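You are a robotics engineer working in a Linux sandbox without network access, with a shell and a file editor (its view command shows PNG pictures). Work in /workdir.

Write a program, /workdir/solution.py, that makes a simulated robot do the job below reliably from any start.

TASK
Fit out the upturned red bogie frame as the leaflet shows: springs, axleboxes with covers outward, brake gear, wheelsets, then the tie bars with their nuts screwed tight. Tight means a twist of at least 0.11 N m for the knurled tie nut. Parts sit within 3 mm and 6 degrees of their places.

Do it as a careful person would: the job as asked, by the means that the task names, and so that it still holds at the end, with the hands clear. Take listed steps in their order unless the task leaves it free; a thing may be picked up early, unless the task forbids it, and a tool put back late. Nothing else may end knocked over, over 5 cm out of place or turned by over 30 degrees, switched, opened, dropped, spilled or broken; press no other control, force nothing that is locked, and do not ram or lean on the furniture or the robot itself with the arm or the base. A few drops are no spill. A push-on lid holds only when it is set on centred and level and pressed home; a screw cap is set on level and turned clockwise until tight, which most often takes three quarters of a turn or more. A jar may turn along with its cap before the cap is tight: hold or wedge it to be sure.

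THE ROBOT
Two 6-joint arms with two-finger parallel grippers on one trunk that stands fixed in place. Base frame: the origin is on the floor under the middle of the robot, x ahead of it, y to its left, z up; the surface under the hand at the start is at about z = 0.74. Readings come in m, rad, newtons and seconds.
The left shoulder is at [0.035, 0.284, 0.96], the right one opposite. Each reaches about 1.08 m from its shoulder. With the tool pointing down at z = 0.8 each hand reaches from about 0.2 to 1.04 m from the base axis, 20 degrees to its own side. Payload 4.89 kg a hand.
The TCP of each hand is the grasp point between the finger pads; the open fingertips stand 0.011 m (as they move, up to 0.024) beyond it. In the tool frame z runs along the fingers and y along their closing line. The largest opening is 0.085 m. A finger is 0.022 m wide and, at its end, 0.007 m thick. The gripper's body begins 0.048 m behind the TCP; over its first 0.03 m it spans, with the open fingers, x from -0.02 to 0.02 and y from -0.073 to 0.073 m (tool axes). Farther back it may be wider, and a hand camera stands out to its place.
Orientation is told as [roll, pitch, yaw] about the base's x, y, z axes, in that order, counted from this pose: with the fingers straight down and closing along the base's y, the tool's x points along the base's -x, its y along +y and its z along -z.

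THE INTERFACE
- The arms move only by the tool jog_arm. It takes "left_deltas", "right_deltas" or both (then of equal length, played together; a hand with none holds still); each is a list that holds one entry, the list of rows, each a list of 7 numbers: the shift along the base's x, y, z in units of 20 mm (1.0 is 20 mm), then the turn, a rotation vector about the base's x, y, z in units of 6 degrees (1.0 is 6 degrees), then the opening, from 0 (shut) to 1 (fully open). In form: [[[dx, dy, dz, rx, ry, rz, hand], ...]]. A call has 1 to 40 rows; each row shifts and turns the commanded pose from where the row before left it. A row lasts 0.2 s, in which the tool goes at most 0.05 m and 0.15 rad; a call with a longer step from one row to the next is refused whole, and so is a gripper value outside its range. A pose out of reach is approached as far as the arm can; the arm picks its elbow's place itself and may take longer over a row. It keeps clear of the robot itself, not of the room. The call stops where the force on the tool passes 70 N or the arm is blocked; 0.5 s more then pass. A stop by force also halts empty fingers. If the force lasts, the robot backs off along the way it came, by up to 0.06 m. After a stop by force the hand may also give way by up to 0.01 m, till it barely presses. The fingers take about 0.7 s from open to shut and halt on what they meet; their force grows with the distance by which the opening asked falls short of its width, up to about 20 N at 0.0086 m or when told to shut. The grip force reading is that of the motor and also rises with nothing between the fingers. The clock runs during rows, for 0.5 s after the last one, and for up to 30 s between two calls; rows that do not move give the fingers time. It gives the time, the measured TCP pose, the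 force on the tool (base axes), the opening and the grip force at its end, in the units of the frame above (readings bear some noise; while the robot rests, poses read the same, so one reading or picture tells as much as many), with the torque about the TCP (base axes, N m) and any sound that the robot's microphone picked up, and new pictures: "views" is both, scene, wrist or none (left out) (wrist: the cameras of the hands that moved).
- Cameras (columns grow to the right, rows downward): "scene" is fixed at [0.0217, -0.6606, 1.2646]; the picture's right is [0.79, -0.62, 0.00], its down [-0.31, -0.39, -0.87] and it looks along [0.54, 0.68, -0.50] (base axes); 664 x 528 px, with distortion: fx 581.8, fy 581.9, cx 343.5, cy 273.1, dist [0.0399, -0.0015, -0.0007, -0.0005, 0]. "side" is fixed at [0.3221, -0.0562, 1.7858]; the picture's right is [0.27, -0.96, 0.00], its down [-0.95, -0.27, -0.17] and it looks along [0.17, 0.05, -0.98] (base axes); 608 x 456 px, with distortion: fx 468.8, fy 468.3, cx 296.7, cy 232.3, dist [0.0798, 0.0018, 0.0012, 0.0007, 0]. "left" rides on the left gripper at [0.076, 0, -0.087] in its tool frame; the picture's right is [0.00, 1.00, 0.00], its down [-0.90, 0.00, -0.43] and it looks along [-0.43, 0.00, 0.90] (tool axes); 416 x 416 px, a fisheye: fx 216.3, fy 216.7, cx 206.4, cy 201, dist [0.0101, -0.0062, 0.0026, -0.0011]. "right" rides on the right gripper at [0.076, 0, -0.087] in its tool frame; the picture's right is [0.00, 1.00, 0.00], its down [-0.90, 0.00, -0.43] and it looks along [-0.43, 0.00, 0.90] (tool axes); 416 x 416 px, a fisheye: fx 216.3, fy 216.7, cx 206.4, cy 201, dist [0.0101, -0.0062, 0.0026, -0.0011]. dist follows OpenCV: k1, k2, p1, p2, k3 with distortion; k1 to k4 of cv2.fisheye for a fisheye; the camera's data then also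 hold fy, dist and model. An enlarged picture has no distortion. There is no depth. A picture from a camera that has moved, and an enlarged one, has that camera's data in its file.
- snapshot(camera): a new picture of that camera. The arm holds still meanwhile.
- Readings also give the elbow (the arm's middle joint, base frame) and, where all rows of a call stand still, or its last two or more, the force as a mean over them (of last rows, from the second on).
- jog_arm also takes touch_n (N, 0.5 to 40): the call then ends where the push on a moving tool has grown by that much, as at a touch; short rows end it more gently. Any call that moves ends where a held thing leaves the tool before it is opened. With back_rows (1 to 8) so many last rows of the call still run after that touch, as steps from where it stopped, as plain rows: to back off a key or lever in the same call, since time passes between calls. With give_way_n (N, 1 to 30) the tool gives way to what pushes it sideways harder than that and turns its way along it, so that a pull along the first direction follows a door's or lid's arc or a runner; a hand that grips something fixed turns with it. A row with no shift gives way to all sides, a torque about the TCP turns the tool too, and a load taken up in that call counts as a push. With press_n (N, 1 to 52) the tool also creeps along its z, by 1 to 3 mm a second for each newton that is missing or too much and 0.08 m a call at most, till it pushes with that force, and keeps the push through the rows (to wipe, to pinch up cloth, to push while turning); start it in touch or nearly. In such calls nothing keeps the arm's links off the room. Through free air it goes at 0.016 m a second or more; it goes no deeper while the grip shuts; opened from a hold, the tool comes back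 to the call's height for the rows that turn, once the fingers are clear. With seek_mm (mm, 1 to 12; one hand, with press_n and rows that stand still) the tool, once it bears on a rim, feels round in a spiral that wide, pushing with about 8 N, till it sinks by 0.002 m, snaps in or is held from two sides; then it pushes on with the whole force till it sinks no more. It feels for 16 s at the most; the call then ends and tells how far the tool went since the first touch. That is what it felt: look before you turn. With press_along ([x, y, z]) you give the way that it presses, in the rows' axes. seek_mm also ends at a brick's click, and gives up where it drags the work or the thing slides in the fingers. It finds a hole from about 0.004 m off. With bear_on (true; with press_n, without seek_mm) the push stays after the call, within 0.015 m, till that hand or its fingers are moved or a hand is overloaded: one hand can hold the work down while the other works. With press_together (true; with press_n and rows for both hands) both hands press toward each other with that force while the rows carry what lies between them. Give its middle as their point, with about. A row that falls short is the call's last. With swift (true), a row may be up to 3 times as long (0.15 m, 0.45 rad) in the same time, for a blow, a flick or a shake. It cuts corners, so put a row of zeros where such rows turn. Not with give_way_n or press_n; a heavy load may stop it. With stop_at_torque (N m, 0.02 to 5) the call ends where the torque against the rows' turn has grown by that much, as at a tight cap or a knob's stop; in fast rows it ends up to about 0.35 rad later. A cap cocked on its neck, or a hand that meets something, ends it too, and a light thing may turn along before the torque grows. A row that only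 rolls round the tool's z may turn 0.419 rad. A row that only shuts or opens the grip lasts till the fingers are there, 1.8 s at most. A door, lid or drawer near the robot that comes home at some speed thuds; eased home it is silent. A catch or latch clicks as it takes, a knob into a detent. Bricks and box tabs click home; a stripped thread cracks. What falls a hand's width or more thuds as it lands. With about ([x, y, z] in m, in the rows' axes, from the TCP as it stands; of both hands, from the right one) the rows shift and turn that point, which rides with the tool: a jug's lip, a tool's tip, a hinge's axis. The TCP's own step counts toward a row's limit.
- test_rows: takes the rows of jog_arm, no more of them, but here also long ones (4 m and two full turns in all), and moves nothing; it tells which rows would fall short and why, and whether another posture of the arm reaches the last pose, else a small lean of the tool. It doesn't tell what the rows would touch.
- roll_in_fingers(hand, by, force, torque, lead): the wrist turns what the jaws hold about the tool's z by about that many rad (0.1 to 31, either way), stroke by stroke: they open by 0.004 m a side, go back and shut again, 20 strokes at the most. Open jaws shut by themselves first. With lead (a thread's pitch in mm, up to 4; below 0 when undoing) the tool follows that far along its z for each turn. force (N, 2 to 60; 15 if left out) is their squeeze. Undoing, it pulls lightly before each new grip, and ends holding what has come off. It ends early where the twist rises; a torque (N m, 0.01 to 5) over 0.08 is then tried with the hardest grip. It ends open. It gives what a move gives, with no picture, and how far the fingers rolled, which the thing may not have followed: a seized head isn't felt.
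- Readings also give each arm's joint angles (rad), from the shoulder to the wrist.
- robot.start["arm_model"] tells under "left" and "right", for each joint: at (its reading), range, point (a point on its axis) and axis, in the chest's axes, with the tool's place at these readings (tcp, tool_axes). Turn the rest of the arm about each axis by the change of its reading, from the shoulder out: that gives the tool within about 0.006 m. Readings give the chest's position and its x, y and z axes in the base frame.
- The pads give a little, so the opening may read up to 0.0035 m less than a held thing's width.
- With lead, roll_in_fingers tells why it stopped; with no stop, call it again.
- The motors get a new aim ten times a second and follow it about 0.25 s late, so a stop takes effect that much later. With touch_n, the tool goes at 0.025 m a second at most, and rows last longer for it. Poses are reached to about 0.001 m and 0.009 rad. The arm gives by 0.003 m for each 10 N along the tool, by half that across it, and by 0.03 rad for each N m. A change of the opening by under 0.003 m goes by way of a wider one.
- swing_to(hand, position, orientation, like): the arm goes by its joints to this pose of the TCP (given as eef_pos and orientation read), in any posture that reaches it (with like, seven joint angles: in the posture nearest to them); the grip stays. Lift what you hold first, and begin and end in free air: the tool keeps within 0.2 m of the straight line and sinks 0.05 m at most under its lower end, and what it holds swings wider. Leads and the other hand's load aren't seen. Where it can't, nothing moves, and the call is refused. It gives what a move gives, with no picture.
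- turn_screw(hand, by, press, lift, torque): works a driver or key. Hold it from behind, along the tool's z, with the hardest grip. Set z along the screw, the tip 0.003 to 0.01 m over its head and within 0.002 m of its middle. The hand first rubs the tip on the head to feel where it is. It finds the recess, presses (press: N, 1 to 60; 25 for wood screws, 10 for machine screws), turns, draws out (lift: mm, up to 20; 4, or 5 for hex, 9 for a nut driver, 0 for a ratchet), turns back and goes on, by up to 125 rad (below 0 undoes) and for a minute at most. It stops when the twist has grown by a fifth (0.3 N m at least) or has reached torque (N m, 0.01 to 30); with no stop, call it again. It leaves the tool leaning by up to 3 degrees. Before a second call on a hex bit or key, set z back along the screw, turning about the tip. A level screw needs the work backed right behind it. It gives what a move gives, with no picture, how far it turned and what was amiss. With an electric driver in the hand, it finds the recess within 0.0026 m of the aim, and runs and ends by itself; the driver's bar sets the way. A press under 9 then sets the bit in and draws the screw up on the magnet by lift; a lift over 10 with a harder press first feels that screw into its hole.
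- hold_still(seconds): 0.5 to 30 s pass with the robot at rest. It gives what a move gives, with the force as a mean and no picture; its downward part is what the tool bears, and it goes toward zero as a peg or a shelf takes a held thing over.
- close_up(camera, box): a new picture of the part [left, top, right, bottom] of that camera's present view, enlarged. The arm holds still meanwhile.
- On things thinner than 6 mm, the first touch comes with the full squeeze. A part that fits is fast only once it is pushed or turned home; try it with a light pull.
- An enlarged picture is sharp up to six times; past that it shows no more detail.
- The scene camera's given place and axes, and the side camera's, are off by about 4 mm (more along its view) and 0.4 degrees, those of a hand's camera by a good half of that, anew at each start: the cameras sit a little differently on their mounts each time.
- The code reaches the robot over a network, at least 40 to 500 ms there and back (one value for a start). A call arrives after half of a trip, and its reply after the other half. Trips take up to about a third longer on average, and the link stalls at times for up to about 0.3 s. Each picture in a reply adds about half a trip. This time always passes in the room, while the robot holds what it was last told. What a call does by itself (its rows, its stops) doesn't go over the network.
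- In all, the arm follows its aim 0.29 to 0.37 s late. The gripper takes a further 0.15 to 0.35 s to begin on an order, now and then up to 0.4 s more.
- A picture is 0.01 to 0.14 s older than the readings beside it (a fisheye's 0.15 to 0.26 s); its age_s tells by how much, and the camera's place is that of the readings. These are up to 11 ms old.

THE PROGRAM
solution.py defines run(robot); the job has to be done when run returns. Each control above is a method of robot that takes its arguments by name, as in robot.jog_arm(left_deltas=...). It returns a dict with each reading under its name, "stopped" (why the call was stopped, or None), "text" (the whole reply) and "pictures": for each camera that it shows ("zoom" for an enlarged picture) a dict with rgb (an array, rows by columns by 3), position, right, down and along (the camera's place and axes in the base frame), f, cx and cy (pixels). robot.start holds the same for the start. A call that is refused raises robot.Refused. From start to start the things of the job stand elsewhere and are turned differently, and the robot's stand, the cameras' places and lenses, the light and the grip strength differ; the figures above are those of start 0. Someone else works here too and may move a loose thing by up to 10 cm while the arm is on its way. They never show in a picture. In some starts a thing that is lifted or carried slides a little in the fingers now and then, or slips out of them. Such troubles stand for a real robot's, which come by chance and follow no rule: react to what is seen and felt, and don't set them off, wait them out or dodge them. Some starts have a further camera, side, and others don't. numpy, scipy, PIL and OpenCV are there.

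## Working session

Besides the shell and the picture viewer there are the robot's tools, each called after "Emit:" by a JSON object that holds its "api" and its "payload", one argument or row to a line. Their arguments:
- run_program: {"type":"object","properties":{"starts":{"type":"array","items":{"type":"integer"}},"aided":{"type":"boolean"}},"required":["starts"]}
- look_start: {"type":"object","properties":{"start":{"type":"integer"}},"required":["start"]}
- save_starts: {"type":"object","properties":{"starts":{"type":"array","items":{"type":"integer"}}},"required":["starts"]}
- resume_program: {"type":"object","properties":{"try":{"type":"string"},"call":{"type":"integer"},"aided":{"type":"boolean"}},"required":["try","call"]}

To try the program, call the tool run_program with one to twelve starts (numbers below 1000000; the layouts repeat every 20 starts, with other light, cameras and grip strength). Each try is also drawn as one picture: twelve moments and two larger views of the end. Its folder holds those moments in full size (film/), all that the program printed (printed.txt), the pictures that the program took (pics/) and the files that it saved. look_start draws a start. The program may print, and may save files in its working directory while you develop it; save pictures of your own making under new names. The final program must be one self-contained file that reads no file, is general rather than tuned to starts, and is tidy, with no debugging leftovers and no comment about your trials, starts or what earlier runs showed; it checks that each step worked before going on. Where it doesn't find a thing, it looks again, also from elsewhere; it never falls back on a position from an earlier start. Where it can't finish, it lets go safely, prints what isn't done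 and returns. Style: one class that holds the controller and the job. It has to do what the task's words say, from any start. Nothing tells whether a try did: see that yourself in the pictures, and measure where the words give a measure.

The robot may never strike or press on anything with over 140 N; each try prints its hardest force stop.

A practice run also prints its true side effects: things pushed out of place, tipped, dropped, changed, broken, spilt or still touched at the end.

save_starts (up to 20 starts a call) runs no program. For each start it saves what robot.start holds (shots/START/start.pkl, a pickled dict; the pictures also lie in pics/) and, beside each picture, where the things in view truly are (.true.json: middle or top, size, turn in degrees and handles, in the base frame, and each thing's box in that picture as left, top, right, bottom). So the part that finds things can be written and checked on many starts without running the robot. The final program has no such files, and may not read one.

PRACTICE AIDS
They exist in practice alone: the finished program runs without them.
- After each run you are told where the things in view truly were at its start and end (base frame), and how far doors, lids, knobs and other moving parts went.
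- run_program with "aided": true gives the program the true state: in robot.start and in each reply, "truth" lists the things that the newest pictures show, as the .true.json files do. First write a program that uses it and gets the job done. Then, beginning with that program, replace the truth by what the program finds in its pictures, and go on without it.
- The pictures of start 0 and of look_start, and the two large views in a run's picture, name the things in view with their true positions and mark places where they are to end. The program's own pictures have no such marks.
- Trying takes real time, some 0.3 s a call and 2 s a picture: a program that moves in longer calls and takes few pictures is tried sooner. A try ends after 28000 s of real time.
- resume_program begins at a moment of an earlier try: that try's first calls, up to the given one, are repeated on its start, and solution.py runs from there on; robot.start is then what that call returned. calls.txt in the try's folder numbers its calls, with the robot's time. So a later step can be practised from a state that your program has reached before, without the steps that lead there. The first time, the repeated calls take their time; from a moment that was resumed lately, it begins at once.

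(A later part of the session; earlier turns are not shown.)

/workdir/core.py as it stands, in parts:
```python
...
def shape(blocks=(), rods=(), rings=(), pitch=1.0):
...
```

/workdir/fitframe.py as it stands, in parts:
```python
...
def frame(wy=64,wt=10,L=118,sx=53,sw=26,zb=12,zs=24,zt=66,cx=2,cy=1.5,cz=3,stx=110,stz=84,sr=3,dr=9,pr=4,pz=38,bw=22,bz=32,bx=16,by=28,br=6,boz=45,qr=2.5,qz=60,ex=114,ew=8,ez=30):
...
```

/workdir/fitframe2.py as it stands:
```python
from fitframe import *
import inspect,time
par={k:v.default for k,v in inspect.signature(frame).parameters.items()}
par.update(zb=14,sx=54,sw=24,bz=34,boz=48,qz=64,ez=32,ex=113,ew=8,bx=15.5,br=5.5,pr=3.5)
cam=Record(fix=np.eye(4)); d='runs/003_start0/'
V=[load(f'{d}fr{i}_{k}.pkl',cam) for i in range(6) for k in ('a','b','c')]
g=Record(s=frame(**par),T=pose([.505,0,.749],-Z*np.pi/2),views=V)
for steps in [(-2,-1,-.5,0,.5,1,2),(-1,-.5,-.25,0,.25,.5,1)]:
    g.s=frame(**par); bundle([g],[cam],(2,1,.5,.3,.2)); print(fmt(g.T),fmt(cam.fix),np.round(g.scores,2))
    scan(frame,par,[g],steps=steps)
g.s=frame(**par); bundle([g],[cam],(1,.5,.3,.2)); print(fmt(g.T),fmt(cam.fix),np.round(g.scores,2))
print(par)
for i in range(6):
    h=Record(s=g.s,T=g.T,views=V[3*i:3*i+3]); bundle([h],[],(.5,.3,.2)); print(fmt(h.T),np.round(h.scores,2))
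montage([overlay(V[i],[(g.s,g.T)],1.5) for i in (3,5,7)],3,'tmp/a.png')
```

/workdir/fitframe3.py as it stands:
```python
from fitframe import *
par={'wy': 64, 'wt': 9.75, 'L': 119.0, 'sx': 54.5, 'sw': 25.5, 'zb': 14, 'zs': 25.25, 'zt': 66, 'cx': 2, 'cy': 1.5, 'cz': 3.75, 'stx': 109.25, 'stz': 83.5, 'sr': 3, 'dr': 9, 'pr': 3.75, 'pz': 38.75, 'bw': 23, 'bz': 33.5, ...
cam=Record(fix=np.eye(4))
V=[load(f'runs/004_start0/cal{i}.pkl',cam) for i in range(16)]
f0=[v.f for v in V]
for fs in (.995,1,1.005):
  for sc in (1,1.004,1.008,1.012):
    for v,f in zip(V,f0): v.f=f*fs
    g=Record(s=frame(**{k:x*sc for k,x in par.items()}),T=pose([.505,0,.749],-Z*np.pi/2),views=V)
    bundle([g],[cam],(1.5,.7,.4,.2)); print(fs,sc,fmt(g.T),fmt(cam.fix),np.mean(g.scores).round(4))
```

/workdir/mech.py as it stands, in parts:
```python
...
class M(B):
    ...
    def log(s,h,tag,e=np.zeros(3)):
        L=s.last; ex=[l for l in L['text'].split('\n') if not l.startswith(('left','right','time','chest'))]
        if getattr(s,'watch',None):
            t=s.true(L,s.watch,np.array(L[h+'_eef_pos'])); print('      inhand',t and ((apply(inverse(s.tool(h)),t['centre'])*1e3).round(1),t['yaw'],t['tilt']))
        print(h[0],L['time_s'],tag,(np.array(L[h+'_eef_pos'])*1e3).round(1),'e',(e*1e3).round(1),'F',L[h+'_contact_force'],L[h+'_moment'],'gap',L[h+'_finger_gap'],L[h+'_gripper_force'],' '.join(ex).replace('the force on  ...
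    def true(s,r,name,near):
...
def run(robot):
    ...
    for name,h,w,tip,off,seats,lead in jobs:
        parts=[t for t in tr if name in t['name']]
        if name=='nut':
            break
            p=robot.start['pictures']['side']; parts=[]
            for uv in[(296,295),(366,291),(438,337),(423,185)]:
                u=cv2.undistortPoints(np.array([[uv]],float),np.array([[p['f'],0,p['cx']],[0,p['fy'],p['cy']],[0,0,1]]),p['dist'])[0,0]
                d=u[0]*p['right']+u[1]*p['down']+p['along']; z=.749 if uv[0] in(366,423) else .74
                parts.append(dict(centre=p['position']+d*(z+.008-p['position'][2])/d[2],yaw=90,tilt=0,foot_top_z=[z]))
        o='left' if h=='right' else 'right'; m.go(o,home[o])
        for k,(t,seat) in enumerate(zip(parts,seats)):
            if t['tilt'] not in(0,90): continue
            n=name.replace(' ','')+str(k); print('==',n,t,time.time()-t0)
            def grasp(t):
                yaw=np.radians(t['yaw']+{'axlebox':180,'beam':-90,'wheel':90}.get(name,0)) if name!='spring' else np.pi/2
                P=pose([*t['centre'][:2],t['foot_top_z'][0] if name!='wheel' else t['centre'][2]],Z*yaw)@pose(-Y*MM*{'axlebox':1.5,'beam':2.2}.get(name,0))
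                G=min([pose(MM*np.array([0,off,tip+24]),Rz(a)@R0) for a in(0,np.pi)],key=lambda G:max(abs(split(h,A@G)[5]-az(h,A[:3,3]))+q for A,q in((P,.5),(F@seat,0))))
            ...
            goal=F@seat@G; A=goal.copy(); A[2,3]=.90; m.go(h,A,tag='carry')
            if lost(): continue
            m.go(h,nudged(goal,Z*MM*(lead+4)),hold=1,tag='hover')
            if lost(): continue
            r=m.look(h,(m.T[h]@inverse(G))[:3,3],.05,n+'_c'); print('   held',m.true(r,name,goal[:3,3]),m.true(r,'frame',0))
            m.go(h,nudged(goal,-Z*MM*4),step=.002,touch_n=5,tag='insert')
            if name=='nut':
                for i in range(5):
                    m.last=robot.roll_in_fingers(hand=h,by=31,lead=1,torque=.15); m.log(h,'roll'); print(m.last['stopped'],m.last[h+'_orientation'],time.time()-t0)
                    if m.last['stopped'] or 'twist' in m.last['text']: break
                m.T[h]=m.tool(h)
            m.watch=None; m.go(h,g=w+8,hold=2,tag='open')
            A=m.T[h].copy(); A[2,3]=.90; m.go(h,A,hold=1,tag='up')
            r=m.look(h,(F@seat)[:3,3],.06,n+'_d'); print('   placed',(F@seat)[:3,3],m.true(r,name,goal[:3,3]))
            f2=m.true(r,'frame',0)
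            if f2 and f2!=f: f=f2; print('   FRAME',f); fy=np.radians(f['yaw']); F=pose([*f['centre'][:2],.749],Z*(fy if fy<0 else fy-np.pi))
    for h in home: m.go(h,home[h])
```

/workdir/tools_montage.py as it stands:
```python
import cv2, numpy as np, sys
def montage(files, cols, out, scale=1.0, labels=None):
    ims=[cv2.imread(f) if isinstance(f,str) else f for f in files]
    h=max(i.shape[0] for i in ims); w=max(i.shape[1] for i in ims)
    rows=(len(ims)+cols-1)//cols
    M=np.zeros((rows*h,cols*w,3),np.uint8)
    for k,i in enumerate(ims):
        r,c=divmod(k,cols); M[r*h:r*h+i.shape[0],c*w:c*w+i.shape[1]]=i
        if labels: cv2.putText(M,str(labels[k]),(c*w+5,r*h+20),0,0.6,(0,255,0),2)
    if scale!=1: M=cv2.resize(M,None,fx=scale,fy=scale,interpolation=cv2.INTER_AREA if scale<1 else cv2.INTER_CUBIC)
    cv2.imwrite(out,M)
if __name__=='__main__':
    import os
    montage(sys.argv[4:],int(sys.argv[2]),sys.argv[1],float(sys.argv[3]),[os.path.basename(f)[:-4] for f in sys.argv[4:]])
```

View /workdir/tmp/a.png

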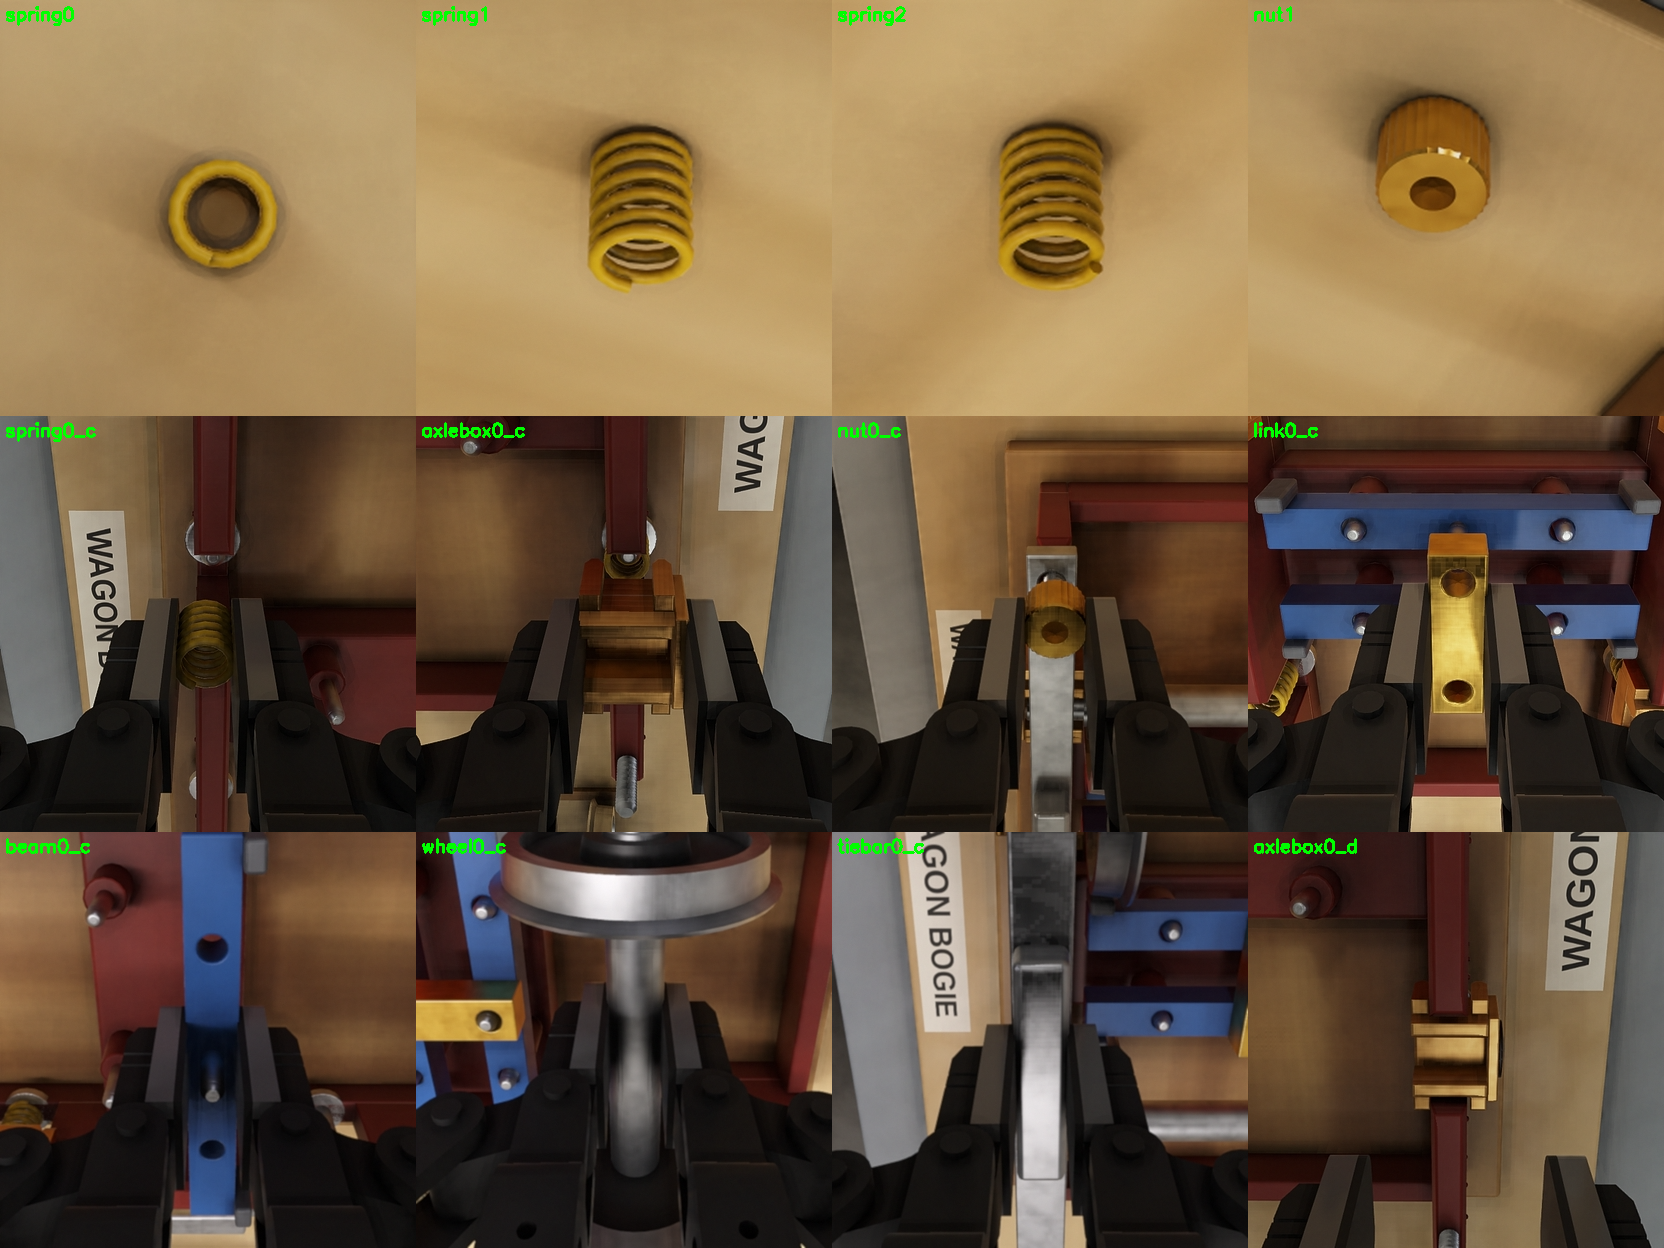

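```bash
cd /workdir && mkdir -p old src && mv fitframe.py fitframe2.py fitframe3.py old/ && cat > src/a_geometry.py <<'E'
"""Fits out the wagon bogie: springs, axleboxes, brake gear, wheelsets, tie bars and nuts.

Each thing has a solid model. Its pose comes from matching the model's edges to the pictures of the hand cameras,
and the same solids keep the hand clear of its surroundings. Poses are 4 x 4 matrices in metres; models are
written in millimetres.
"""
import functools
import itertools
from types import SimpleNamespace as Record

import cv2
import numpy as np
from scipy.spatial import ConvexHull, cKDTree
from scipy.spatial.transform import Rotation

MM = 1e-3
X, Y, Z = np.eye(3)
SIGNS = list(itertools.product((-1, 1), repeat=2))
QUARTER = np.pi / 2


# ---------------------------------------------------------------------------------------------------- poses

def unit(v):
    return v / (np.linalg.norm(v, axis=-1, keepdims=True) + 1e-12)


def mm(*values):
    return MM * np.array(values, float)


def pose(shift=(0, 0, 0), turn=(0, 0, 0)):
    """The pose with this shift and this turn, which is a rotation vector or a matrix."""
    T = np.eye(4)
    turn = np.asarray(turn, float)
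    T[:3, :3] = turn if turn.ndim == 2 else cv2.Rodrigues(turn)[0]
    T[:3, 3] = shift
    return T


def inverse(T):
    return pose(-T[:3, :3].T @ T[:3, 3], T[:3, :3].T)


def apply(T, points):
    return np.asarray(points) @ T[:3, :3].T + T[:3, 3]


def nudged(T, shift=(0, 0, 0), turn=(0, 0, 0)):
    """T shifted, and turned about its own origin, in the outer frame's axes."""
    return pose(T[:3, 3] + shift, pose(turn=turn)[:3, :3] @ T[:3, :3])


def change(A, B):
    """The shift and the turn that nudge A into B."""
    return B[:3, 3] - A[:3, 3], Rotation.from_matrix(B[:3, :3] @ A[:3, :3].T).as_rotvec()


def swing(a, b):
    """The shortest turn from direction a to direction b."""
    axis = np.cross(a, b)
    return unit(axis) * np.arctan2(np.linalg.norm(axis), np.dot(a, b))


def tilt_of(T):
    return np.arccos(np.clip(T[2, 2], -1, 1))


# ---------------------------------------------------------------------------------------------------- solids

def block(x, y, length, width, low, high, top=(0, 0, 0), foot=(0, 0, 0)):
    """Corners of a box; top and foot are chamfers along x, y and z."""
    levels = [(foot[0], foot[1], low), (0, 0, low + foot[2]), (0, 0, high - top[2]), (top[0], top[1], high)]
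    return mm(*[[x + i * (length / 2 - a), y + j * (width / 2 - b), z] for a, b, z in levels for i, j in SIGNS])


def rod(x, y, low, high, radius, top_radius=None, turn=(0, 0, 0)):
    """A cylinder or cone along z, then turned about the model's origin."""
    return pose(turn=turn) @ pose(mm(x, y, low)), *mm(high - low, radius, top_radius or radius)


def pin(x, y, low, high, radius, point, tip_radius):
    return [rod(x, y, low, high - point, radius), rod(x, y, high - point, high, radius, tip_radius)]


def circle(at, height, radius, count):
    angle = np.arange(count) * 2 * np.pi / count
    out = np.c_[np.cos(angle), np.sin(angle), 0 * angle]
    return apply(at, radius * out + height * Z), np.cross(Z, out) @ at[:3, :3].T


def line(a, b, pitch):
    count = max(1, round(np.linalg.norm(b - a) / pitch))
    return a + np.outer((np.arange(count) + 0.5) / count, b - a), np.tile(unit(b - a), (count, 1))


def solid(blocks=(), rods=(), holes=(), pitch=1.0):
    """A union of convex pieces, with points every `pitch` along its edges; holes are rims (x, y, z, radius)."""
    hulls = [ConvexHull(corners) for corners in blocks]
    edges = [line(*hull.points[np.delete(hull.simplices[face], k)], pitch * MM)
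             for hull in hulls for face, others in enumerate(hull.neighbors) for k, other in enumerate(others)
             if face < other and hull.equations[face, :3] @ hull.equations[other, :3] < 0.99]
    rims = [(pose(mm(x, y, z)), 0, radius * MM) for x, y, z, radius in holes]
    for at, height, radius, top_radius in rods:
        rims += [(at, 0, radius), (at, height, top_radius)]
        hulls.append(ConvexHull(np.concatenate([circle(*rim, 16)[0] for rim in rims[-2:]])))
    faces = [np.unique(hull.equations.round(7), axis=0) for hull in hulls]
    body = Record(planes=np.concatenate(faces), first=np.cumsum([0] + [len(f) for f in faces[:-1]]), rods=rods,
                  wire=None, pitch=pitch * MM, corners=np.concatenate([h.points[h.vertices] for h in hulls]))
    if edges:
        points, along = map(np.concatenate, zip(*edges))
        u = 0.2 * MM * unit(np.cross(along, [0.53, 0.31, 0.79]))
        filled = np.mean([distance(body, points + np.cos(a) * u + np.sin(a) * np.cross(along, u)) < 0
                          for a in np.arange(32) * np.pi / 16], axis=0)
        crease = (abs(filled - 0.5) > 0.04) & (filled < 0.9)
        edges = [(points[crease], along[crease])]
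    edges += [circle(*rim, max(8, round(2 * np.pi * rim[2] / body.pitch))) for rim in rims]
    points, along = map(np.concatenate, zip(*edges))
    once = np.sort(np.unique(points.round(6), axis=0, return_index=True)[1])
    body.points, body.along = points[once], along[once]
    body.middle = (body.corners.min(axis=0) + body.corners.max(axis=0)) / 2
    body.radius = np.linalg.norm(body.corners - body.middle, axis=1).max()
    return body


def coil(radius, low, high, turns, gauge):
    """A helical spring: a cylinder to the touch and a wire to the eye."""
    body = solid(rods=[rod(0, 0, 0, low + high, radius + gauge / 2)])
    angle = np.arange(0, 2 * np.pi * turns, body.pitch / MM / radius)
    path = MM * np.c_[radius * np.cos(angle), radius * np.sin(angle), np.linspace(low, high, len(angle))]
    body.wire = Record(path=path, along=unit(np.gradient(path, axis=0)), radius=gauge / 2 * MM)
    return body


def distance(body, points):
    """How far the points lie outside the solid, at the least; negative inside."""
    return np.maximum.reduceat(points @ body.planes[:, :3].T + body.planes[:, 3], body.first, axis=1).min(axis=1)


def clearance(body, T, things, enough=0.02):
    """The least distance between a solid at T and the things, or `enough` if that is less."""
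    for thing in things:
        relative = inverse(thing.pose) @ T
        for one, other, between in (body, thing.body, relative), (thing.body, body, inverse(relative)):
            points = apply(between, np.r_[one.points, one.corners])
            near = ((points > other.corners.min(axis=0) - enough) & (points < other.corners.max(axis=0) + enough)).all(1)
            if near.any():
                enough = min(enough, distance(other, points[near]).min())
            if enough < 0:
                return enough
    return enough


def hidden(body, points, eye, grow=-0.12 * MM):
    """Which points the solid, grown by so much, hides from the eye."""
    near = (points @ body.planes[:, :3].T + body.planes[:, 3] - grow).astype(np.float32)
    far = (body.planes[:, :3] @ eye + body.planes[:, 3] - grow).astype(np.float32)
    falling = near > far
    with np.errstate(divide="ignore", invalid="ignore"):
        cut = near / (near - far)
    enter = np.maximum.reduceat(np.where(near > 0, np.where(falling, cut, 2), 0), body.first, axis=1)
    leave = np.minimum.reduceat(np.where((far > 0) & ~falling, cut, 1), body.first, axis=1)
    return (enter < leave).any(axis=1)


def wire_outline(wire, eye):
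    side = wire.radius * unit(np.cross(wire.along, wire.path - eye))
    points, along = np.r_[wire.path + side, wire.path - side], np.r_[wire.along, wire.along]
    sight = unit(eye - points)
    ahead = sight @ wire.path.T - np.sum(sight * points, axis=1)[:, None]
    aside = np.sum(points ** 2, axis=1)[:, None] + np.sum(wire.path ** 2, axis=1) - 2 * points @ wire.path.T - ahead ** 2
    keep = ~((ahead > wire.radius) & (aside < (0.97 * wire.radius) ** 2)).any(axis=1)
    return points[keep], along[keep]


def outline(body, eye):
    """Points and directions of the edges and silhouettes that the eye sees, in the solid's frame."""
    if body.wire:
        return wire_outline(body.wire, eye)
    edges = [(body.points, body.along)]
    for at, height, radius, top_radius in body.rods:
        x, y, z = (eye - at[:3, 3]) @ at[:3, :3]
        share = (radius + (top_radius - radius) * z / height) / (np.hypot(x, y) + 1e-9)
        for sign in (-1, 1) if abs(share) < 0.67 else ():
            angle = np.arctan2(y, x) + sign * np.arccos(share)
            out = np.array([np.cos(angle), np.sin(angle), 0])
            edges.append(line(*apply(at, [radius * out, top_radius * out + height * Z]), body.pitch))
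    points, along = map(np.concatenate, zip(*edges))
    keep = (abs(np.sum(unit(points - eye) * along, axis=1)) < 0.97) & ~hidden(body, points, eye)
    return points[keep], along[keep]


def unscreened(points, eye, screens):
    """Which points none of the screening things hides from the eye."""
    keep = np.ones(len(points), bool)
    sight = unit(points - eye)
    for thing in screens:
        back = inverse(thing.pose)
        offset = apply(thing.pose, thing.body.middle) - eye
        near = keep & (offset @ offset - (sight @ offset) ** 2 < thing.body.radius ** 2)
        if near.any():
            keep[near] = ~hidden(thing.body, apply(back, points[near] - 1.5 * MM * sight[near]), apply(back, eye))
    return keep
E
cat > src/b_vision.py <<'E'


# ---------------------------------------------------------------------------------------------------- pictures

def make_view(picture, camera, hand):
    """An enlarged picture made ready for matching; `hand` is the gripper that may stand in its way."""
    tone = np.log(cv2.GaussianBlur(picture["rgb"].astype(np.float32), (0, 0), 0.8) + 20)
    tone = 2 * tone - tone.mean(axis=2, keepdims=True)
    axes = Rotation.from_matrix(np.array([picture["right"], picture["down"], picture["along"]]).T).as_matrix()
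    return Record(rgb=picture["rgb"], tone=tone, slopes=slopes_of(tone), camera=camera, hand=hand, f=picture["f"],
                  centre=np.array([picture["cx"], picture["cy"]]), given=pose(picture["position"], axes))


def slopes_of(tone):
    """The colour gradient as a vector of doubled angle, so that its sign doesn't count."""
    gx, gy = (cv2.Scharr(tone, -1, *d) / 32 for d in ((1, 0), (0, 1)))
    return np.dstack([(gx * gx - gy * gy).mean(axis=2), 2 * (gx * gy).mean(axis=2)])


def steepness(slopes, nx, ny):
    """The strength of an edge with this normal; edges that run another way give nothing."""
    c, s, u, v = nx * nx - ny * ny, 2 * nx * ny, slopes[..., 0], slopes[..., 1]
    return np.sqrt(np.maximum(u * c + v * s - 0.8 * abs(v * c - u * s), 0))


def eye_of(view):
    return view.given @ view.camera.fix


def project(view, points):
    p = apply(inverse(eye_of(view)), points)
    return view.centre + view.f * p[..., :2] / np.maximum(p[..., 2:], 0.01)


def in_picture(view, pixels):
    return ((pixels > 3) & (pixels < np.array(view.rgb.shape[1::-1]) - 4)).all(axis=-1)


def point_at(view, pixel, height):
    eye = eye_of(view)
    ray = eye[:3, :3] @ np.r_[(pixel - view.centre) / view.f, 1]
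    return eye[:3, 3] + ray * (height - eye[2, 3]) / ray[2]


def edges_in(view, body, T, screens):
    eye = eye_of(view)[:3, 3]
    points, along = outline(body, apply(inverse(T), eye))
    world = apply(T, points)
    keep = in_picture(view, project(view, world))
    keep[keep] = unscreened(world[keep], eye, [view.hand, *screens])
    return points[keep], along[keep]


def nearest_edges(view, T, points, along, spread):
    """For each model point: its normal in the picture, the pixels from it to a real edge, and the trust in that."""
    world = apply(T, points)
    pixels = project(view, world)
    normal = unit(project(view, apply(T, points + 0.1 * MM * along)) - pixels)[:, ::-1] * [1, -1]
    spread = max(1.0, spread * view.f / np.linalg.norm(world.mean(axis=0) - view.given[:3, 3]))
    reach = int(2.5 * spread + 2)
    grid = (pixels[:, None] + np.arange(-reach, reach + 1)[:, None] * normal[:, None]).astype(np.float32)
    profile = steepness(cv2.remap(view.slopes, grid, None, cv2.INTER_LINEAR), normal[:, :1], normal[:, 1:])
    before, mid, after = profile[:, :-2], profile[:, 1:-1], profile[:, 2:]
    peak = (mid > before) & (mid >= after)
    offset = np.arange(1 - reach, reach) + peak * 0.5 * (after - before) / np.maximum(2 * mid - before - after, 1e-9)
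    near = peak * np.exp(-0.5 * (offset / spread) ** 2)
    best = np.arange(len(pixels)), (near * mid / (mid + 0.05)).argmax(axis=1)
    return normal, offset[best], near[best] * mid[best] ** 2 / (mid[best] ** 2 + 0.015 ** 2)


def refine(body, T, views, screens, spread, slack, axes=np.eye(3), cameras=()):
    """Pulls the pose onto the pictures' edges from up to `spread` away, and with it the mounts of `cameras`.

    `slack` tells how far T may be off: three shifts and three turns in `axes`. The result's `quality` is the
    share of the model's edges that were found, and its `gain` the length found less the length missed.
    """
    start, firmness = T, np.r_[slack, np.tile(MOUNT_SLACK, len(cameras))] ** -2.0
    for spread in np.geomspace(spread, 0.25 * MM, 2 + int(1.5 * np.log(spread / (0.25 * MM)))):
        seen = [(view, *edges_in(view, body, T, screens)) for view in views]
        seen = [entry for entry in seen if len(entry[1]) > 3]
        for _ in range(3):
            drift = np.concatenate([v @ axes for v in change(start, T)]
                                   + [v for camera in cameras for v in change(pose(), camera.fix)])
            matrix, pull = np.diag(firmness), -firmness * drift
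            for view, points, along in seen:
                normal, offset, trust = nearest_edges(view, T, points, along, spread)
                eye, world = eye_of(view), apply(T, points)
                local = apply(inverse(eye), world)
                across = np.c_[normal, -np.sum(normal * local[:, :2], axis=1) / local[:, 2]]
                outward = across @ eye[:3, :3].T
                rates = np.hstack([outward @ axes, np.cross(world - T[:3, 3], outward) @ axes]
                                  + [-np.c_[across, np.cross(local, across)] * (c is view.camera) for c in cameras])
                weight = trust * min(body.pitch / (6 * MM), 40 / len(points)) / spread ** 2
                matrix += rates.T @ (rates * weight[:, None])
                pull += rates.T @ (weight * offset * local[:, 2] / view.f)
            step = np.linalg.solve(matrix, pull).reshape(-1, 2, 3)
            T = nudged(T, *step[0] @ axes.T)
            for camera, (shift, turn) in zip(cameras, step[1:]):
                camera.fix = camera.fix @ pose(shift, turn)
    trust = np.concatenate([[0]] + [nearest_edges(view, T, *edges, 0.35 * MM)[2] for view, *edges in seen])
    return Record(body=body, pose=T, quality=trust.mean(), gain=np.sum(trust - 0.4) * body.pitch)


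def edge_maps(view, plane, reach, step):
    """Evidence for edges of eight directions, laid flat on a plane; zero where the picture tells nothing."""
    ticks = np.arange(-reach, reach + 1) * step
    pixels = project(view, apply(plane, ticks[None, :, None] * X + ticks[:, None, None] * Y)).astype(np.float32)
    blur = 0.5 * step * view.f / np.linalg.norm(plane[:3, 3] - view.given[:3, 3])
    slopes = slopes_of(cv2.remap(cv2.GaussianBlur(view.tone, (0, 0), blur), pixels, None, cv2.INTER_LINEAR,
                                 borderMode=cv2.BORDER_REPLICATE))
    maps = np.array([steepness(slopes, -np.sin(a), np.cos(a)) for a in np.arange(8) * np.pi / 8])
    return ((maps / (maps + 0.05) - 0.25) * in_picture(view, pixels)).astype(np.float32)


def sweep(body, ground, stances, views, span, step):
    """Slides the solid over the ground plane in each stance; gives (score, pose) for each, the best first."""
    plane = ground @ pose(body.middle[2] * Z)
    slide, margin = int(span / step), int(1.5 * body.radius / step)
    scores = np.zeros((len(stances), 2 * slide + 1, 2 * slide + 1))
    skip = max(1, round(1.5 * step / body.pitch))
    for view in views:
        windows = np.lib.stride_tricks.sliding_window_view(edge_maps(view, plane, slide + margin, step),
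                                                           scores.shape[1:], axis=(1, 2))
        eye = apply(inverse(ground), eye_of(view)[:3, 3])
        for score, stance in zip(scores, stances):
            points, along = outline(body, apply(inverse(stance), eye))
            rays = apply(stance, [points[::skip], (points + MM * along)[::skip]]) - eye
            spot, ahead = eye[:2] + rays[..., :2] * (body.middle[2] - eye[2]) / rays[..., 2:]
            direction = np.round(np.arctan2(*(ahead - spot).T[::-1]) * 8 / np.pi).astype(int) % 8
            column, row = np.clip(np.round(spot / step).astype(int) + margin, 0, 2 * margin).T
            score += windows[direction, row, column].sum(axis=0) * skip * body.pitch
    found = []
    for score, stance in zip(scores, stances):
        row, column = np.unravel_index(score.argmax(), score.shape)
        found.append((score.max(), ground @ pose(step * np.array([column - slide, row - slide, 0])) @ stance))
    return sorted(found, key=lambda entry: -entry[0])
E
cat > src/c_models.py <<'E'


# ---------------------------------------------------------------------------------------------------- the hand

FINGERS_DOWN = np.diag([-1.0, 1.0, -1.0])
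FULL_GAP = 0.085
CAMERA_SLANT = 0.4445
MOUNT = pose([0.076, 0, -0.087], -CAMERA_SLANT * Y) @ pose(turn=QUARTER * Z)
MOUNT_SLACK = np.r_[mm(3, 3, 3), 0.005, 0.005, 0.005]


def tip_reach(gap):
    """How far the fingertips stand beyond the TCP at this opening."""
    return np.sqrt(0.0575 ** 2 - (gap / 2 - 0.0057) ** 2) - 0.0332


@functools.cache
def gripper(gap_mm):
    """The hand with its linkage, camera and wrist, in the tool's frame."""
    inner, tip = gap_mm / 2, tip_reach(gap_mm * MM) / MM
    knee_y, knee_z = np.interp(gap_mm, [0, 40, 85], [55.5, 60.7, 62.1]), np.interp(gap_mm, [0, 85], [-64, -87.6])
    links = [(11, [(inner + 3.75, tip - 3.75, 3.75), (inner + 3.75, tip - 34, 3.75)]),
             (9, [(inner + 10, tip - 22, 4), (inner + 7.5, tip - 44.5, 5), (inner + 25.5, tip - 51, 5)]),
             (19.5, [(inner + 7.5, tip - 44.5, 5.5), (13.2, -77.5, 6)]),
             (12, [(inner + 25.5, tip - 51, 5), (knee_y, knee_z, 6), (30.6, -83.5, 6)])]
    blocks = [mm(*[[x, side * (y + i * r), z + j * r] for y, z, r in joints for i, j in SIGNS for x in (-half, half)])
              for half, joints in links for side in (-1, 1)]
    blocks += [block(0, 0, 75, 85, -150, -64, top=(20, 15, 14)), apply(MOUNT, block(0, 0, 44, 44, -27, -2))]
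    return solid(blocks, [rod(0, 0, -330, -150, 60, 45)], pitch=4)


# ---------------------------------------------------------------------------------------------------- the kit

def frame_body():
    lead_in = (2.2, 1.5, 3.55)
    blocks, rods = [block(0, 0, 262, 164, 0, 14.1), block(0, 0, 46.6, 128, 14.1, 33.6)], []
    for side in -1, 1:
        blocks += [block(0, 64 * side, 239.4, 9.9, 14.1, 25.7), block(0, 64 * side, 84.4, 9.9, 25.7, 66.2, lead_in),
                   block(116 * side, 0, 7.5, 118.1, 14.1, 33.6)]
    for i, j in SIGNS:
        blocks.append(block(93.7 * i, 64 * j, 52, 9.9, 25.7, 66.2, lead_in))
        rods += [rod(55 * i, 64 * j, 23.3, 25.7, 9), *pin(55 * i, 64 * j, 25.7, 39.7, 3.75, 3, 1.75),
                 rod(15 * i, 28 * j, 33.6, 48, 5.8), *pin(15 * i, 28 * j, 48, 63.8, 2.7, 2, 1.4),
                 *pin(110 * i, 64 * j, 66.2, 84.1, 3, 1.5, 2)]
    return solid(blocks, rods, pitch=3)


def axlebox_body():
    blocks = [block(0, 0, 23.8, 19.8, 0, 9.9), block(0, 11.4, 23.8, 3, 0, 19.8)]
    blocks += [block(8.7 * i, 0, 6.4, 19.8, 9.9, 19.8, top=(1.5, 0, 3)) for i in (-1, 1)]
    blocks += [block(13.95 * i, 7.75 * j, 4.1, 4.3, 0, 16.7, foot=(0, 1.3, 2.5)) for i, j in SIGNS]
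    return solid(blocks, [rod(0, -11, 12.9, 14, 8, turn=-QUARTER * X)])


def rims(offset, height, radius):
    return [(x, 0, z, radius) for x in {-offset, offset} for z in (0, height)]


FRAME = frame_body()
BOARD = solid([block(0, 0, 330, 800, 0, 9)], pitch=6)
SPRING_BODY = coil(5.8, 1.1, 16.9, 5.5, 2.1)
AXLEBOX_BODY = axlebox_body()
BEAM_BODY = solid([block(0, 0, 104, 12, 0, 11.8)] + [block(48.8 * i, 8.25, 6.8, 4.5, 0, 15.8) for i in (-1, 1)],
                  pin(0, 0, 11.8, 25.5, 2.6, 2, 1.3), rims(28, 11.8, 3.2))
LINK_BODY = solid([block(0, 0, 43.7, 12.8, 0, 10.9)], holes=rims(15, 10.9, 3.4))
WHEELSET_BODY = solid(rods=[rod(0, 0, *sorted([i * a, i * b]), radius, turn=QUARTER * Y) for i in (-1, 1) for a, b, radius
                            in [(41.8, 43.8, 31), (43.8, 51.9, 27.8), (51.9, 73, 4.8)]]
                      + [rod(0, 0, -41.8, 41.8, 7, turn=QUARTER * Y)], pitch=2)
BAR_BODY = solid([block(0, 0, 238, 13.8, 0, 5.8), block(0, 0, 60, 11.9, 5.8, 17.6, top=(1, 1, 1))],
                 holes=rims(110, 5.8, 3.8), pitch=1.5)
NUT_BODY = solid(rods=[rod(0, 0, 0, 12, 7.9)], holes=rims(0, 12, 3.2))
E
cat > dv.py <<'E'
# dev helpers: loads src/*.py into one namespace
import glob,pickle,time,os,sys
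os.environ.setdefault('OPENBLAS_NUM_THREADS','1')
for _f in sorted(glob.glob('/workdir/src/*.py')): exec(compile(open(_f).read(),_f,'exec'))
cv2.setNumThreads(1)
from tools_montage import montage
np.set_printoptions(suppress=True,linewidth=200)
NOHAND=Record(body=gripper(85),pose=pose([0,0,5]))
def tool_of(r,h): return pose(r[h+'_eef_pos'],Rotation.from_euler('xyz',r[h+'_orientation']).as_matrix()@FINGERS_DOWN)
def load(f,cam=None):
    p=pickle.load(open(f,'rb')); r=p['read']; h=min(('left','right'),key=lambda h:np.linalg.norm(apply(tool_of(r,h),MOUNT[:3,3])-p['position']))
    v=make_view(p,cam or Record(fix=p.get('fix',pose())),Record(body=gripper(round(r[h+'_finger_gap']/MM)),pose=tool_of(r,h))); v.read=r; v.name=f; v.h=h; v.raw=p; return v
def fmt(T): return '%s %s'%((T[:3,3]*1000).round(1),np.degrees(change(pose(),T)[1]).round(1))
def overlay(v,items,k=2,gamma=.75,screens=()):
    im=cv2.resize((255*(v.rgb[...,::-1]/255)**gamma).astype(np.uint8),None,fx=k,fy=k,interpolation=cv2.INTER_CUBIC)
    for s,T in items:
        P,A=edges_in(v,s,T,screens)
        for u in (project(v,apply(T,P))+.5)*k-.5: cv2.circle(im,tuple(int(x) for x in (u*16).round()),10,(0,255,0),-1,cv2.LINE_AA,4)
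    return im
E
cat > t1.py <<'E'
from dv import *
cam=Record(fix=pose([-.0013,0,-.0002],np.radians([.02,-.1,-.1])))
ims=[]
for n in ('0.3','1'):
    v=load(f'runs/004_start0/fings{n}.pkl'); v.hand=NOHAND; r=v.read
    ims.append(overlay(v,[(gripper(round(r['right_finger_gap']/MM)),tool_of(r,'right'))],1)[:,60:600])
v=load(f'runs/007_start3/link0_c.pkl',cam); h=v.hand; v.hand=NOHAND; ims.append(overlay(v,[(h.body,h.pose)],1.25,.5))
V=[load(f'runs/003_start0/spring{i}.pkl',cam) for i in range(3)]
def best(par,T=None):
    b=coil(*par); S=[T] if T is not None else [pose([.524,-.246,.749],Z*a) for a in np.arange(8)*np.pi/4]
    return max([refine(b,T,V,[],1*MM,np.r_[mm(3,3,.3),.01,.01,1]) for T in S],key=lambda r:r.gain)
par=[5.8,1.1,16.9,5.5,2.1]
for t in (4.5,5,5.5,6,6.5): r=best([5.8,1.1,16.9,t,2.1]); print(t,r.quality,r.gain,fmt(r.pose))
par[3]=max((4.5,5,5.5,6,6.5),key=lambda t:best([5.8,1.1,16.9,t,2.1]).gain); T=best(par).pose
for it in range(3):
    for k in (0,1,2,4):
        c=[par[:k]+[round(par[k]+d,2)]+par[k+1:] for d in(-.3,-.1,0,.1,.3)]; par=max(c,key=lambda p:best(p,T).quality)
    r=best(par,T); T=r.pose; print(par,r.quality,fmt(T))
ims+=[overlay(v,[(r.body,T)],2.5)[260:780,280:800] for v in V]
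montage(ims,3,'tmp/a.png')
E
time python3 t1.py
```

```text
4.5 0.7902100011321392 0.2813414108162724 [ 524.3 -245.6  749. ] [  0.3  -0.4 -79.8]
5 0.8172668279452702 0.31503645509867895 [ 524.3 -245.6  749. ] [ -0.2  -0.1 154.9]
5.5 0.8334291302666257 0.32940613900263555 [ 524.2 -245.6  749.1] [ -0.    0.3 126.8]
6 0.8179078625957638 0.3159383441223974 [ 524.3 -245.6  749.2] [ -0.   -0.3 -32.5]
6.5 0.8323093859403544 0.31255968603487627 [ 524.3 -245.7  749.2] [ -0.4   0.4 155. ]
[5.8, 0.8, 16.8, 5.5, 2.1] 0.8379920890865481 [ 524.3 -245.7  749.2] [ -0.2   0.4 106.5]
[5.8, 0.5, 16.8, 5.5, 2.1] 0.8387243635800786 [ 524.3 -245.7  749.3] [-0.3  0.4 97.1]
[5.8, 0.8, 16.8, 5.5, 2.1] 0.8358852650826685 [ 524.3 -245.7  749.2] [ -0.5   0.4 107.4]
real	0m5.824s
user	0m5.400s
sys	0m0.223s
```

View /workdir/tmp/a.png

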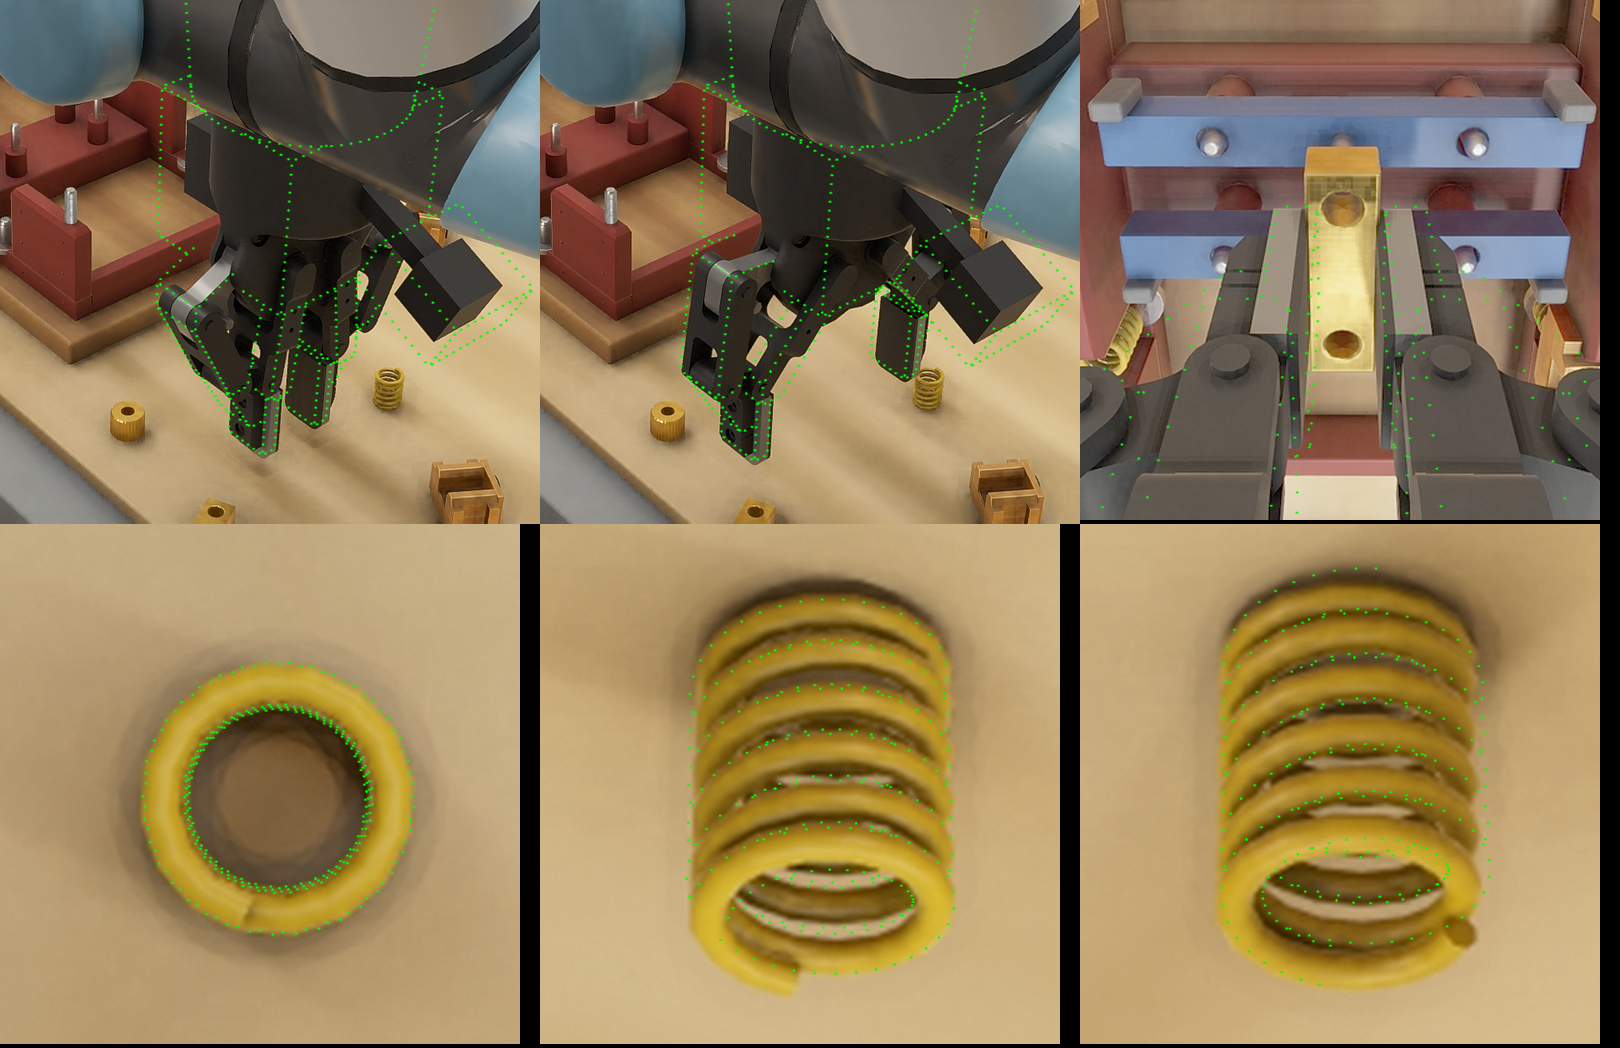

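```bash
cd /workdir && cat > t1.py <<'E'
from dv import *
cam=Record(fix=pose([-.0013,0,-.0002],np.radians([.02,-.1,-.1])))
V=[load(f'runs/003_start0/spring{i}.pkl',cam) for i in range(3)]
R=[]
for t in (5.5,5.75,6,6.25,6.5):
  for lo in (0,.5,1,1.5):
    for hi in (16.5,17,17.5,18):
      for g in (2.,2.3):
        b=coil(5.8,lo,hi,t,g); T=pose([.5243,-.2457,.749],Z*np.radians(-13-360*t))
        r=refine(b,T,V[1:],[],.3*MM,np.r_[mm(.1,.1,.05),.001,.001,.01]); R.append((r.quality,t,lo,hi,g,r))
R.sort(key=lambda r:-r[0])
for r in R[:10]: print(r[:5],fmt(r[5].pose))
r=R[0][5]; q=[x for x in R if x[1]==6][0]; print(q[:5]); q=q[5]
montage([overlay(v,[(a.body,a.pose)],2.5)[280:760,360:720] for a in(r,q) for v in V[1:]],4,'tmp/a.png')
E
time python3 t1.py
```

```text
(np.float64(0.7890509303686192), 6.5, 1.5, 17, 2.0) [ 524.2 -245.7  749. ] [ -0.   0. 167.]
(np.float64(0.7881804360020742), 6, 0, 17.5, 2.0) [ 524.2 -245.7  749. ] [  0.  -0. -13.]
(np.float64(0.7853967379218361), 5.75, 0.5, 18, 2.0) [ 524.1 -245.7  749. ] [-0. -0. 77.]
(np.float64(0.7851408261115028), 5.75, 1, 17.5, 2.0) [ 524.2 -245.7  749. ] [-0. -0. 77.]
(np.float64(0.7851284934156711), 5.5, 1, 18, 2.0) [ 524.2 -245.7  749. ] [ -0.   0. 167.]
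(np.float64(0.7848080071814089), 6, 0, 18, 2.0) [ 524.1 -245.7  749. ] [  0.  -0. -13.]
(np.float64(0.7841354163813415), 5.5, 1.5, 17.5, 2.0) [ 524.2 -245.7  749. ] [ -0.   0. 167.]
(np.float64(0.7796401248941416), 5.5, 1.5, 18, 2.0) [ 524.1 -245.7  749. ] [ -0.   0. 167.]
(np.float64(0.7795785402252293), 5.75, 0.5, 17.5, 2.0) [ 524.2 -245.7  749. ] [-0. -0. 77.]
(np.float64(0.7717417105946783), 5.75, 1.5, 17.5, 2.0) [ 524.2 -245.7  749. ] [-0. -0. 77.]
(np.float64(0.7881804360020742), 6, 0, 17.5, 2.0)
real	0m2.490s
user	0m2.301s
sys	0m0.165s
```

View /workdir/tmp/a.png

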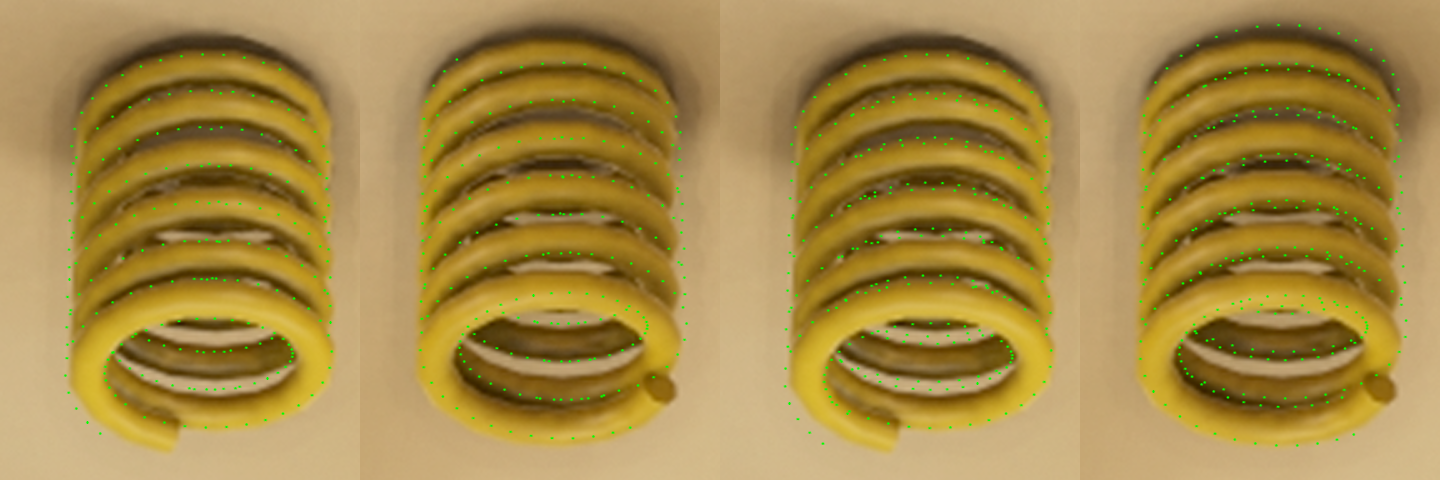

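```bash
cd /workdir && python3 - <<'E'
import re
s=open('src/a_geometry.py').read()
a=s.index('def coil('); b=s.index('def distance(')
s=s[:a]+'''def coil(radius, height, gauge, turns, flat):
    """A spring whose ends lie level for `flat` turns: a cylinder to the touch and a wire to the eye."""
    body = solid(rods=[rod(0, 0, 0, height, radius + gauge / 2)])
    angle = np.arange(0, 2 * np.pi * turns, body.pitch / MM / radius)
    rise = np.interp(angle / (2 * np.pi), [flat, turns - flat], [gauge / 2, height - gauge / 2])
    path = MM * np.c_[radius * np.cos(angle), radius * np.sin(angle), rise]
    body.wire = Record(path=path, along=unit(np.gradient(path, axis=0)), radius=gauge / 2 * MM)
    return body


'''+s[b:]
open('src/a_geometry.py','w').write(s)
E
cat > t1.py <<'E'
from dv import *
cam=Record(fix=pose([-.0013,0,-.0002],np.radians([.02,-.1,-.1])))
V=[load(f'runs/003_start0/spring{i}.pkl',cam) for i in range(3)]
R=[]
for t in (5.5,6,6.5,7):
  for fl in (.2,.35,.5,.65,.8):
    for r0 in (5.7,5.9):
      for g in (1.8,2.,2.3):
        b=coil(r0,18,g,t,fl); T=pose([.5243,-.2457,.749],Z*np.radians(-13-360*t))
        r=refine(b,T,V[1:],[],.3*MM,np.r_[mm(.3,.3,.2),.001,.001,.01]); R.append((r.quality,t,fl,r0,g,r))
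R.sort(key=lambda r:-r[0])
for r in R[:10]: print(r[:5],fmt(r[5].pose))
r=R[0][5]; q=[x for x in R if x[1]!=R[0][1]][0]; print(q[:5]); q=q[5]
montage([overlay(v,[(a.body,a.pose)],2.5)[280:760,360:720] for a in(r,q) for v in V[1:]],4,'tmp/a.png')
E
time python3 t1.py
```

```text
(np.float64(0.8218989097691443), 6, 0.35, 5.7, 2.0) [ 523.9 -245.8  749. ] [  0.  -0. -13.]
(np.float64(0.8129013182192584), 6, 0.35, 5.7, 1.8) [ 523.9 -245.8  749. ] [  0.  -0. -13.]
(np.float64(0.8104104221144427), 6, 0.5, 5.7, 2.3) [ 524.  -245.6  749. ] [ -0.  -0. -13.]
(np.float64(0.8077542838400562), 7, 0.35, 5.7, 2.0) [ 523.9 -245.8  749.1] [  0.  -0. -13.]
(np.float64(0.8040910305355302), 5.5, 0.2, 5.7, 2.0) [ 524.  -245.7  749.4] [ -0.  -0. 167.]
(np.float64(0.8038500130079851), 6, 0.5, 5.7, 2.0) [ 524.  -245.8  749.1] [  0.  -0. -13.]
(np.float64(0.7997068643908629), 6, 0.2, 5.7, 2.0) [ 523.9 -245.8  749.1] [ -0.  -0. -13.]
(np.float64(0.7977181078836121), 7, 0.2, 5.7, 2.0) [ 523.9 -245.7  749. ] [  0.  -0. -13.]
(np.float64(0.79659943309944), 6, 0.35, 5.9, 1.8) [ 524.  -245.8  749.1] [ -0.  -0. -13.]
(np.float64(0.7959259461029573), 7, 0.35, 5.7, 1.8) [ 523.9 -245.8  749.1] [  0.  -0. -13.]
(np.float64(0.8077542838400562), 7, 0.35, 5.7, 2.0)
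real	0m2.100s
user	0m1.930s
sys	0m0.158s
```

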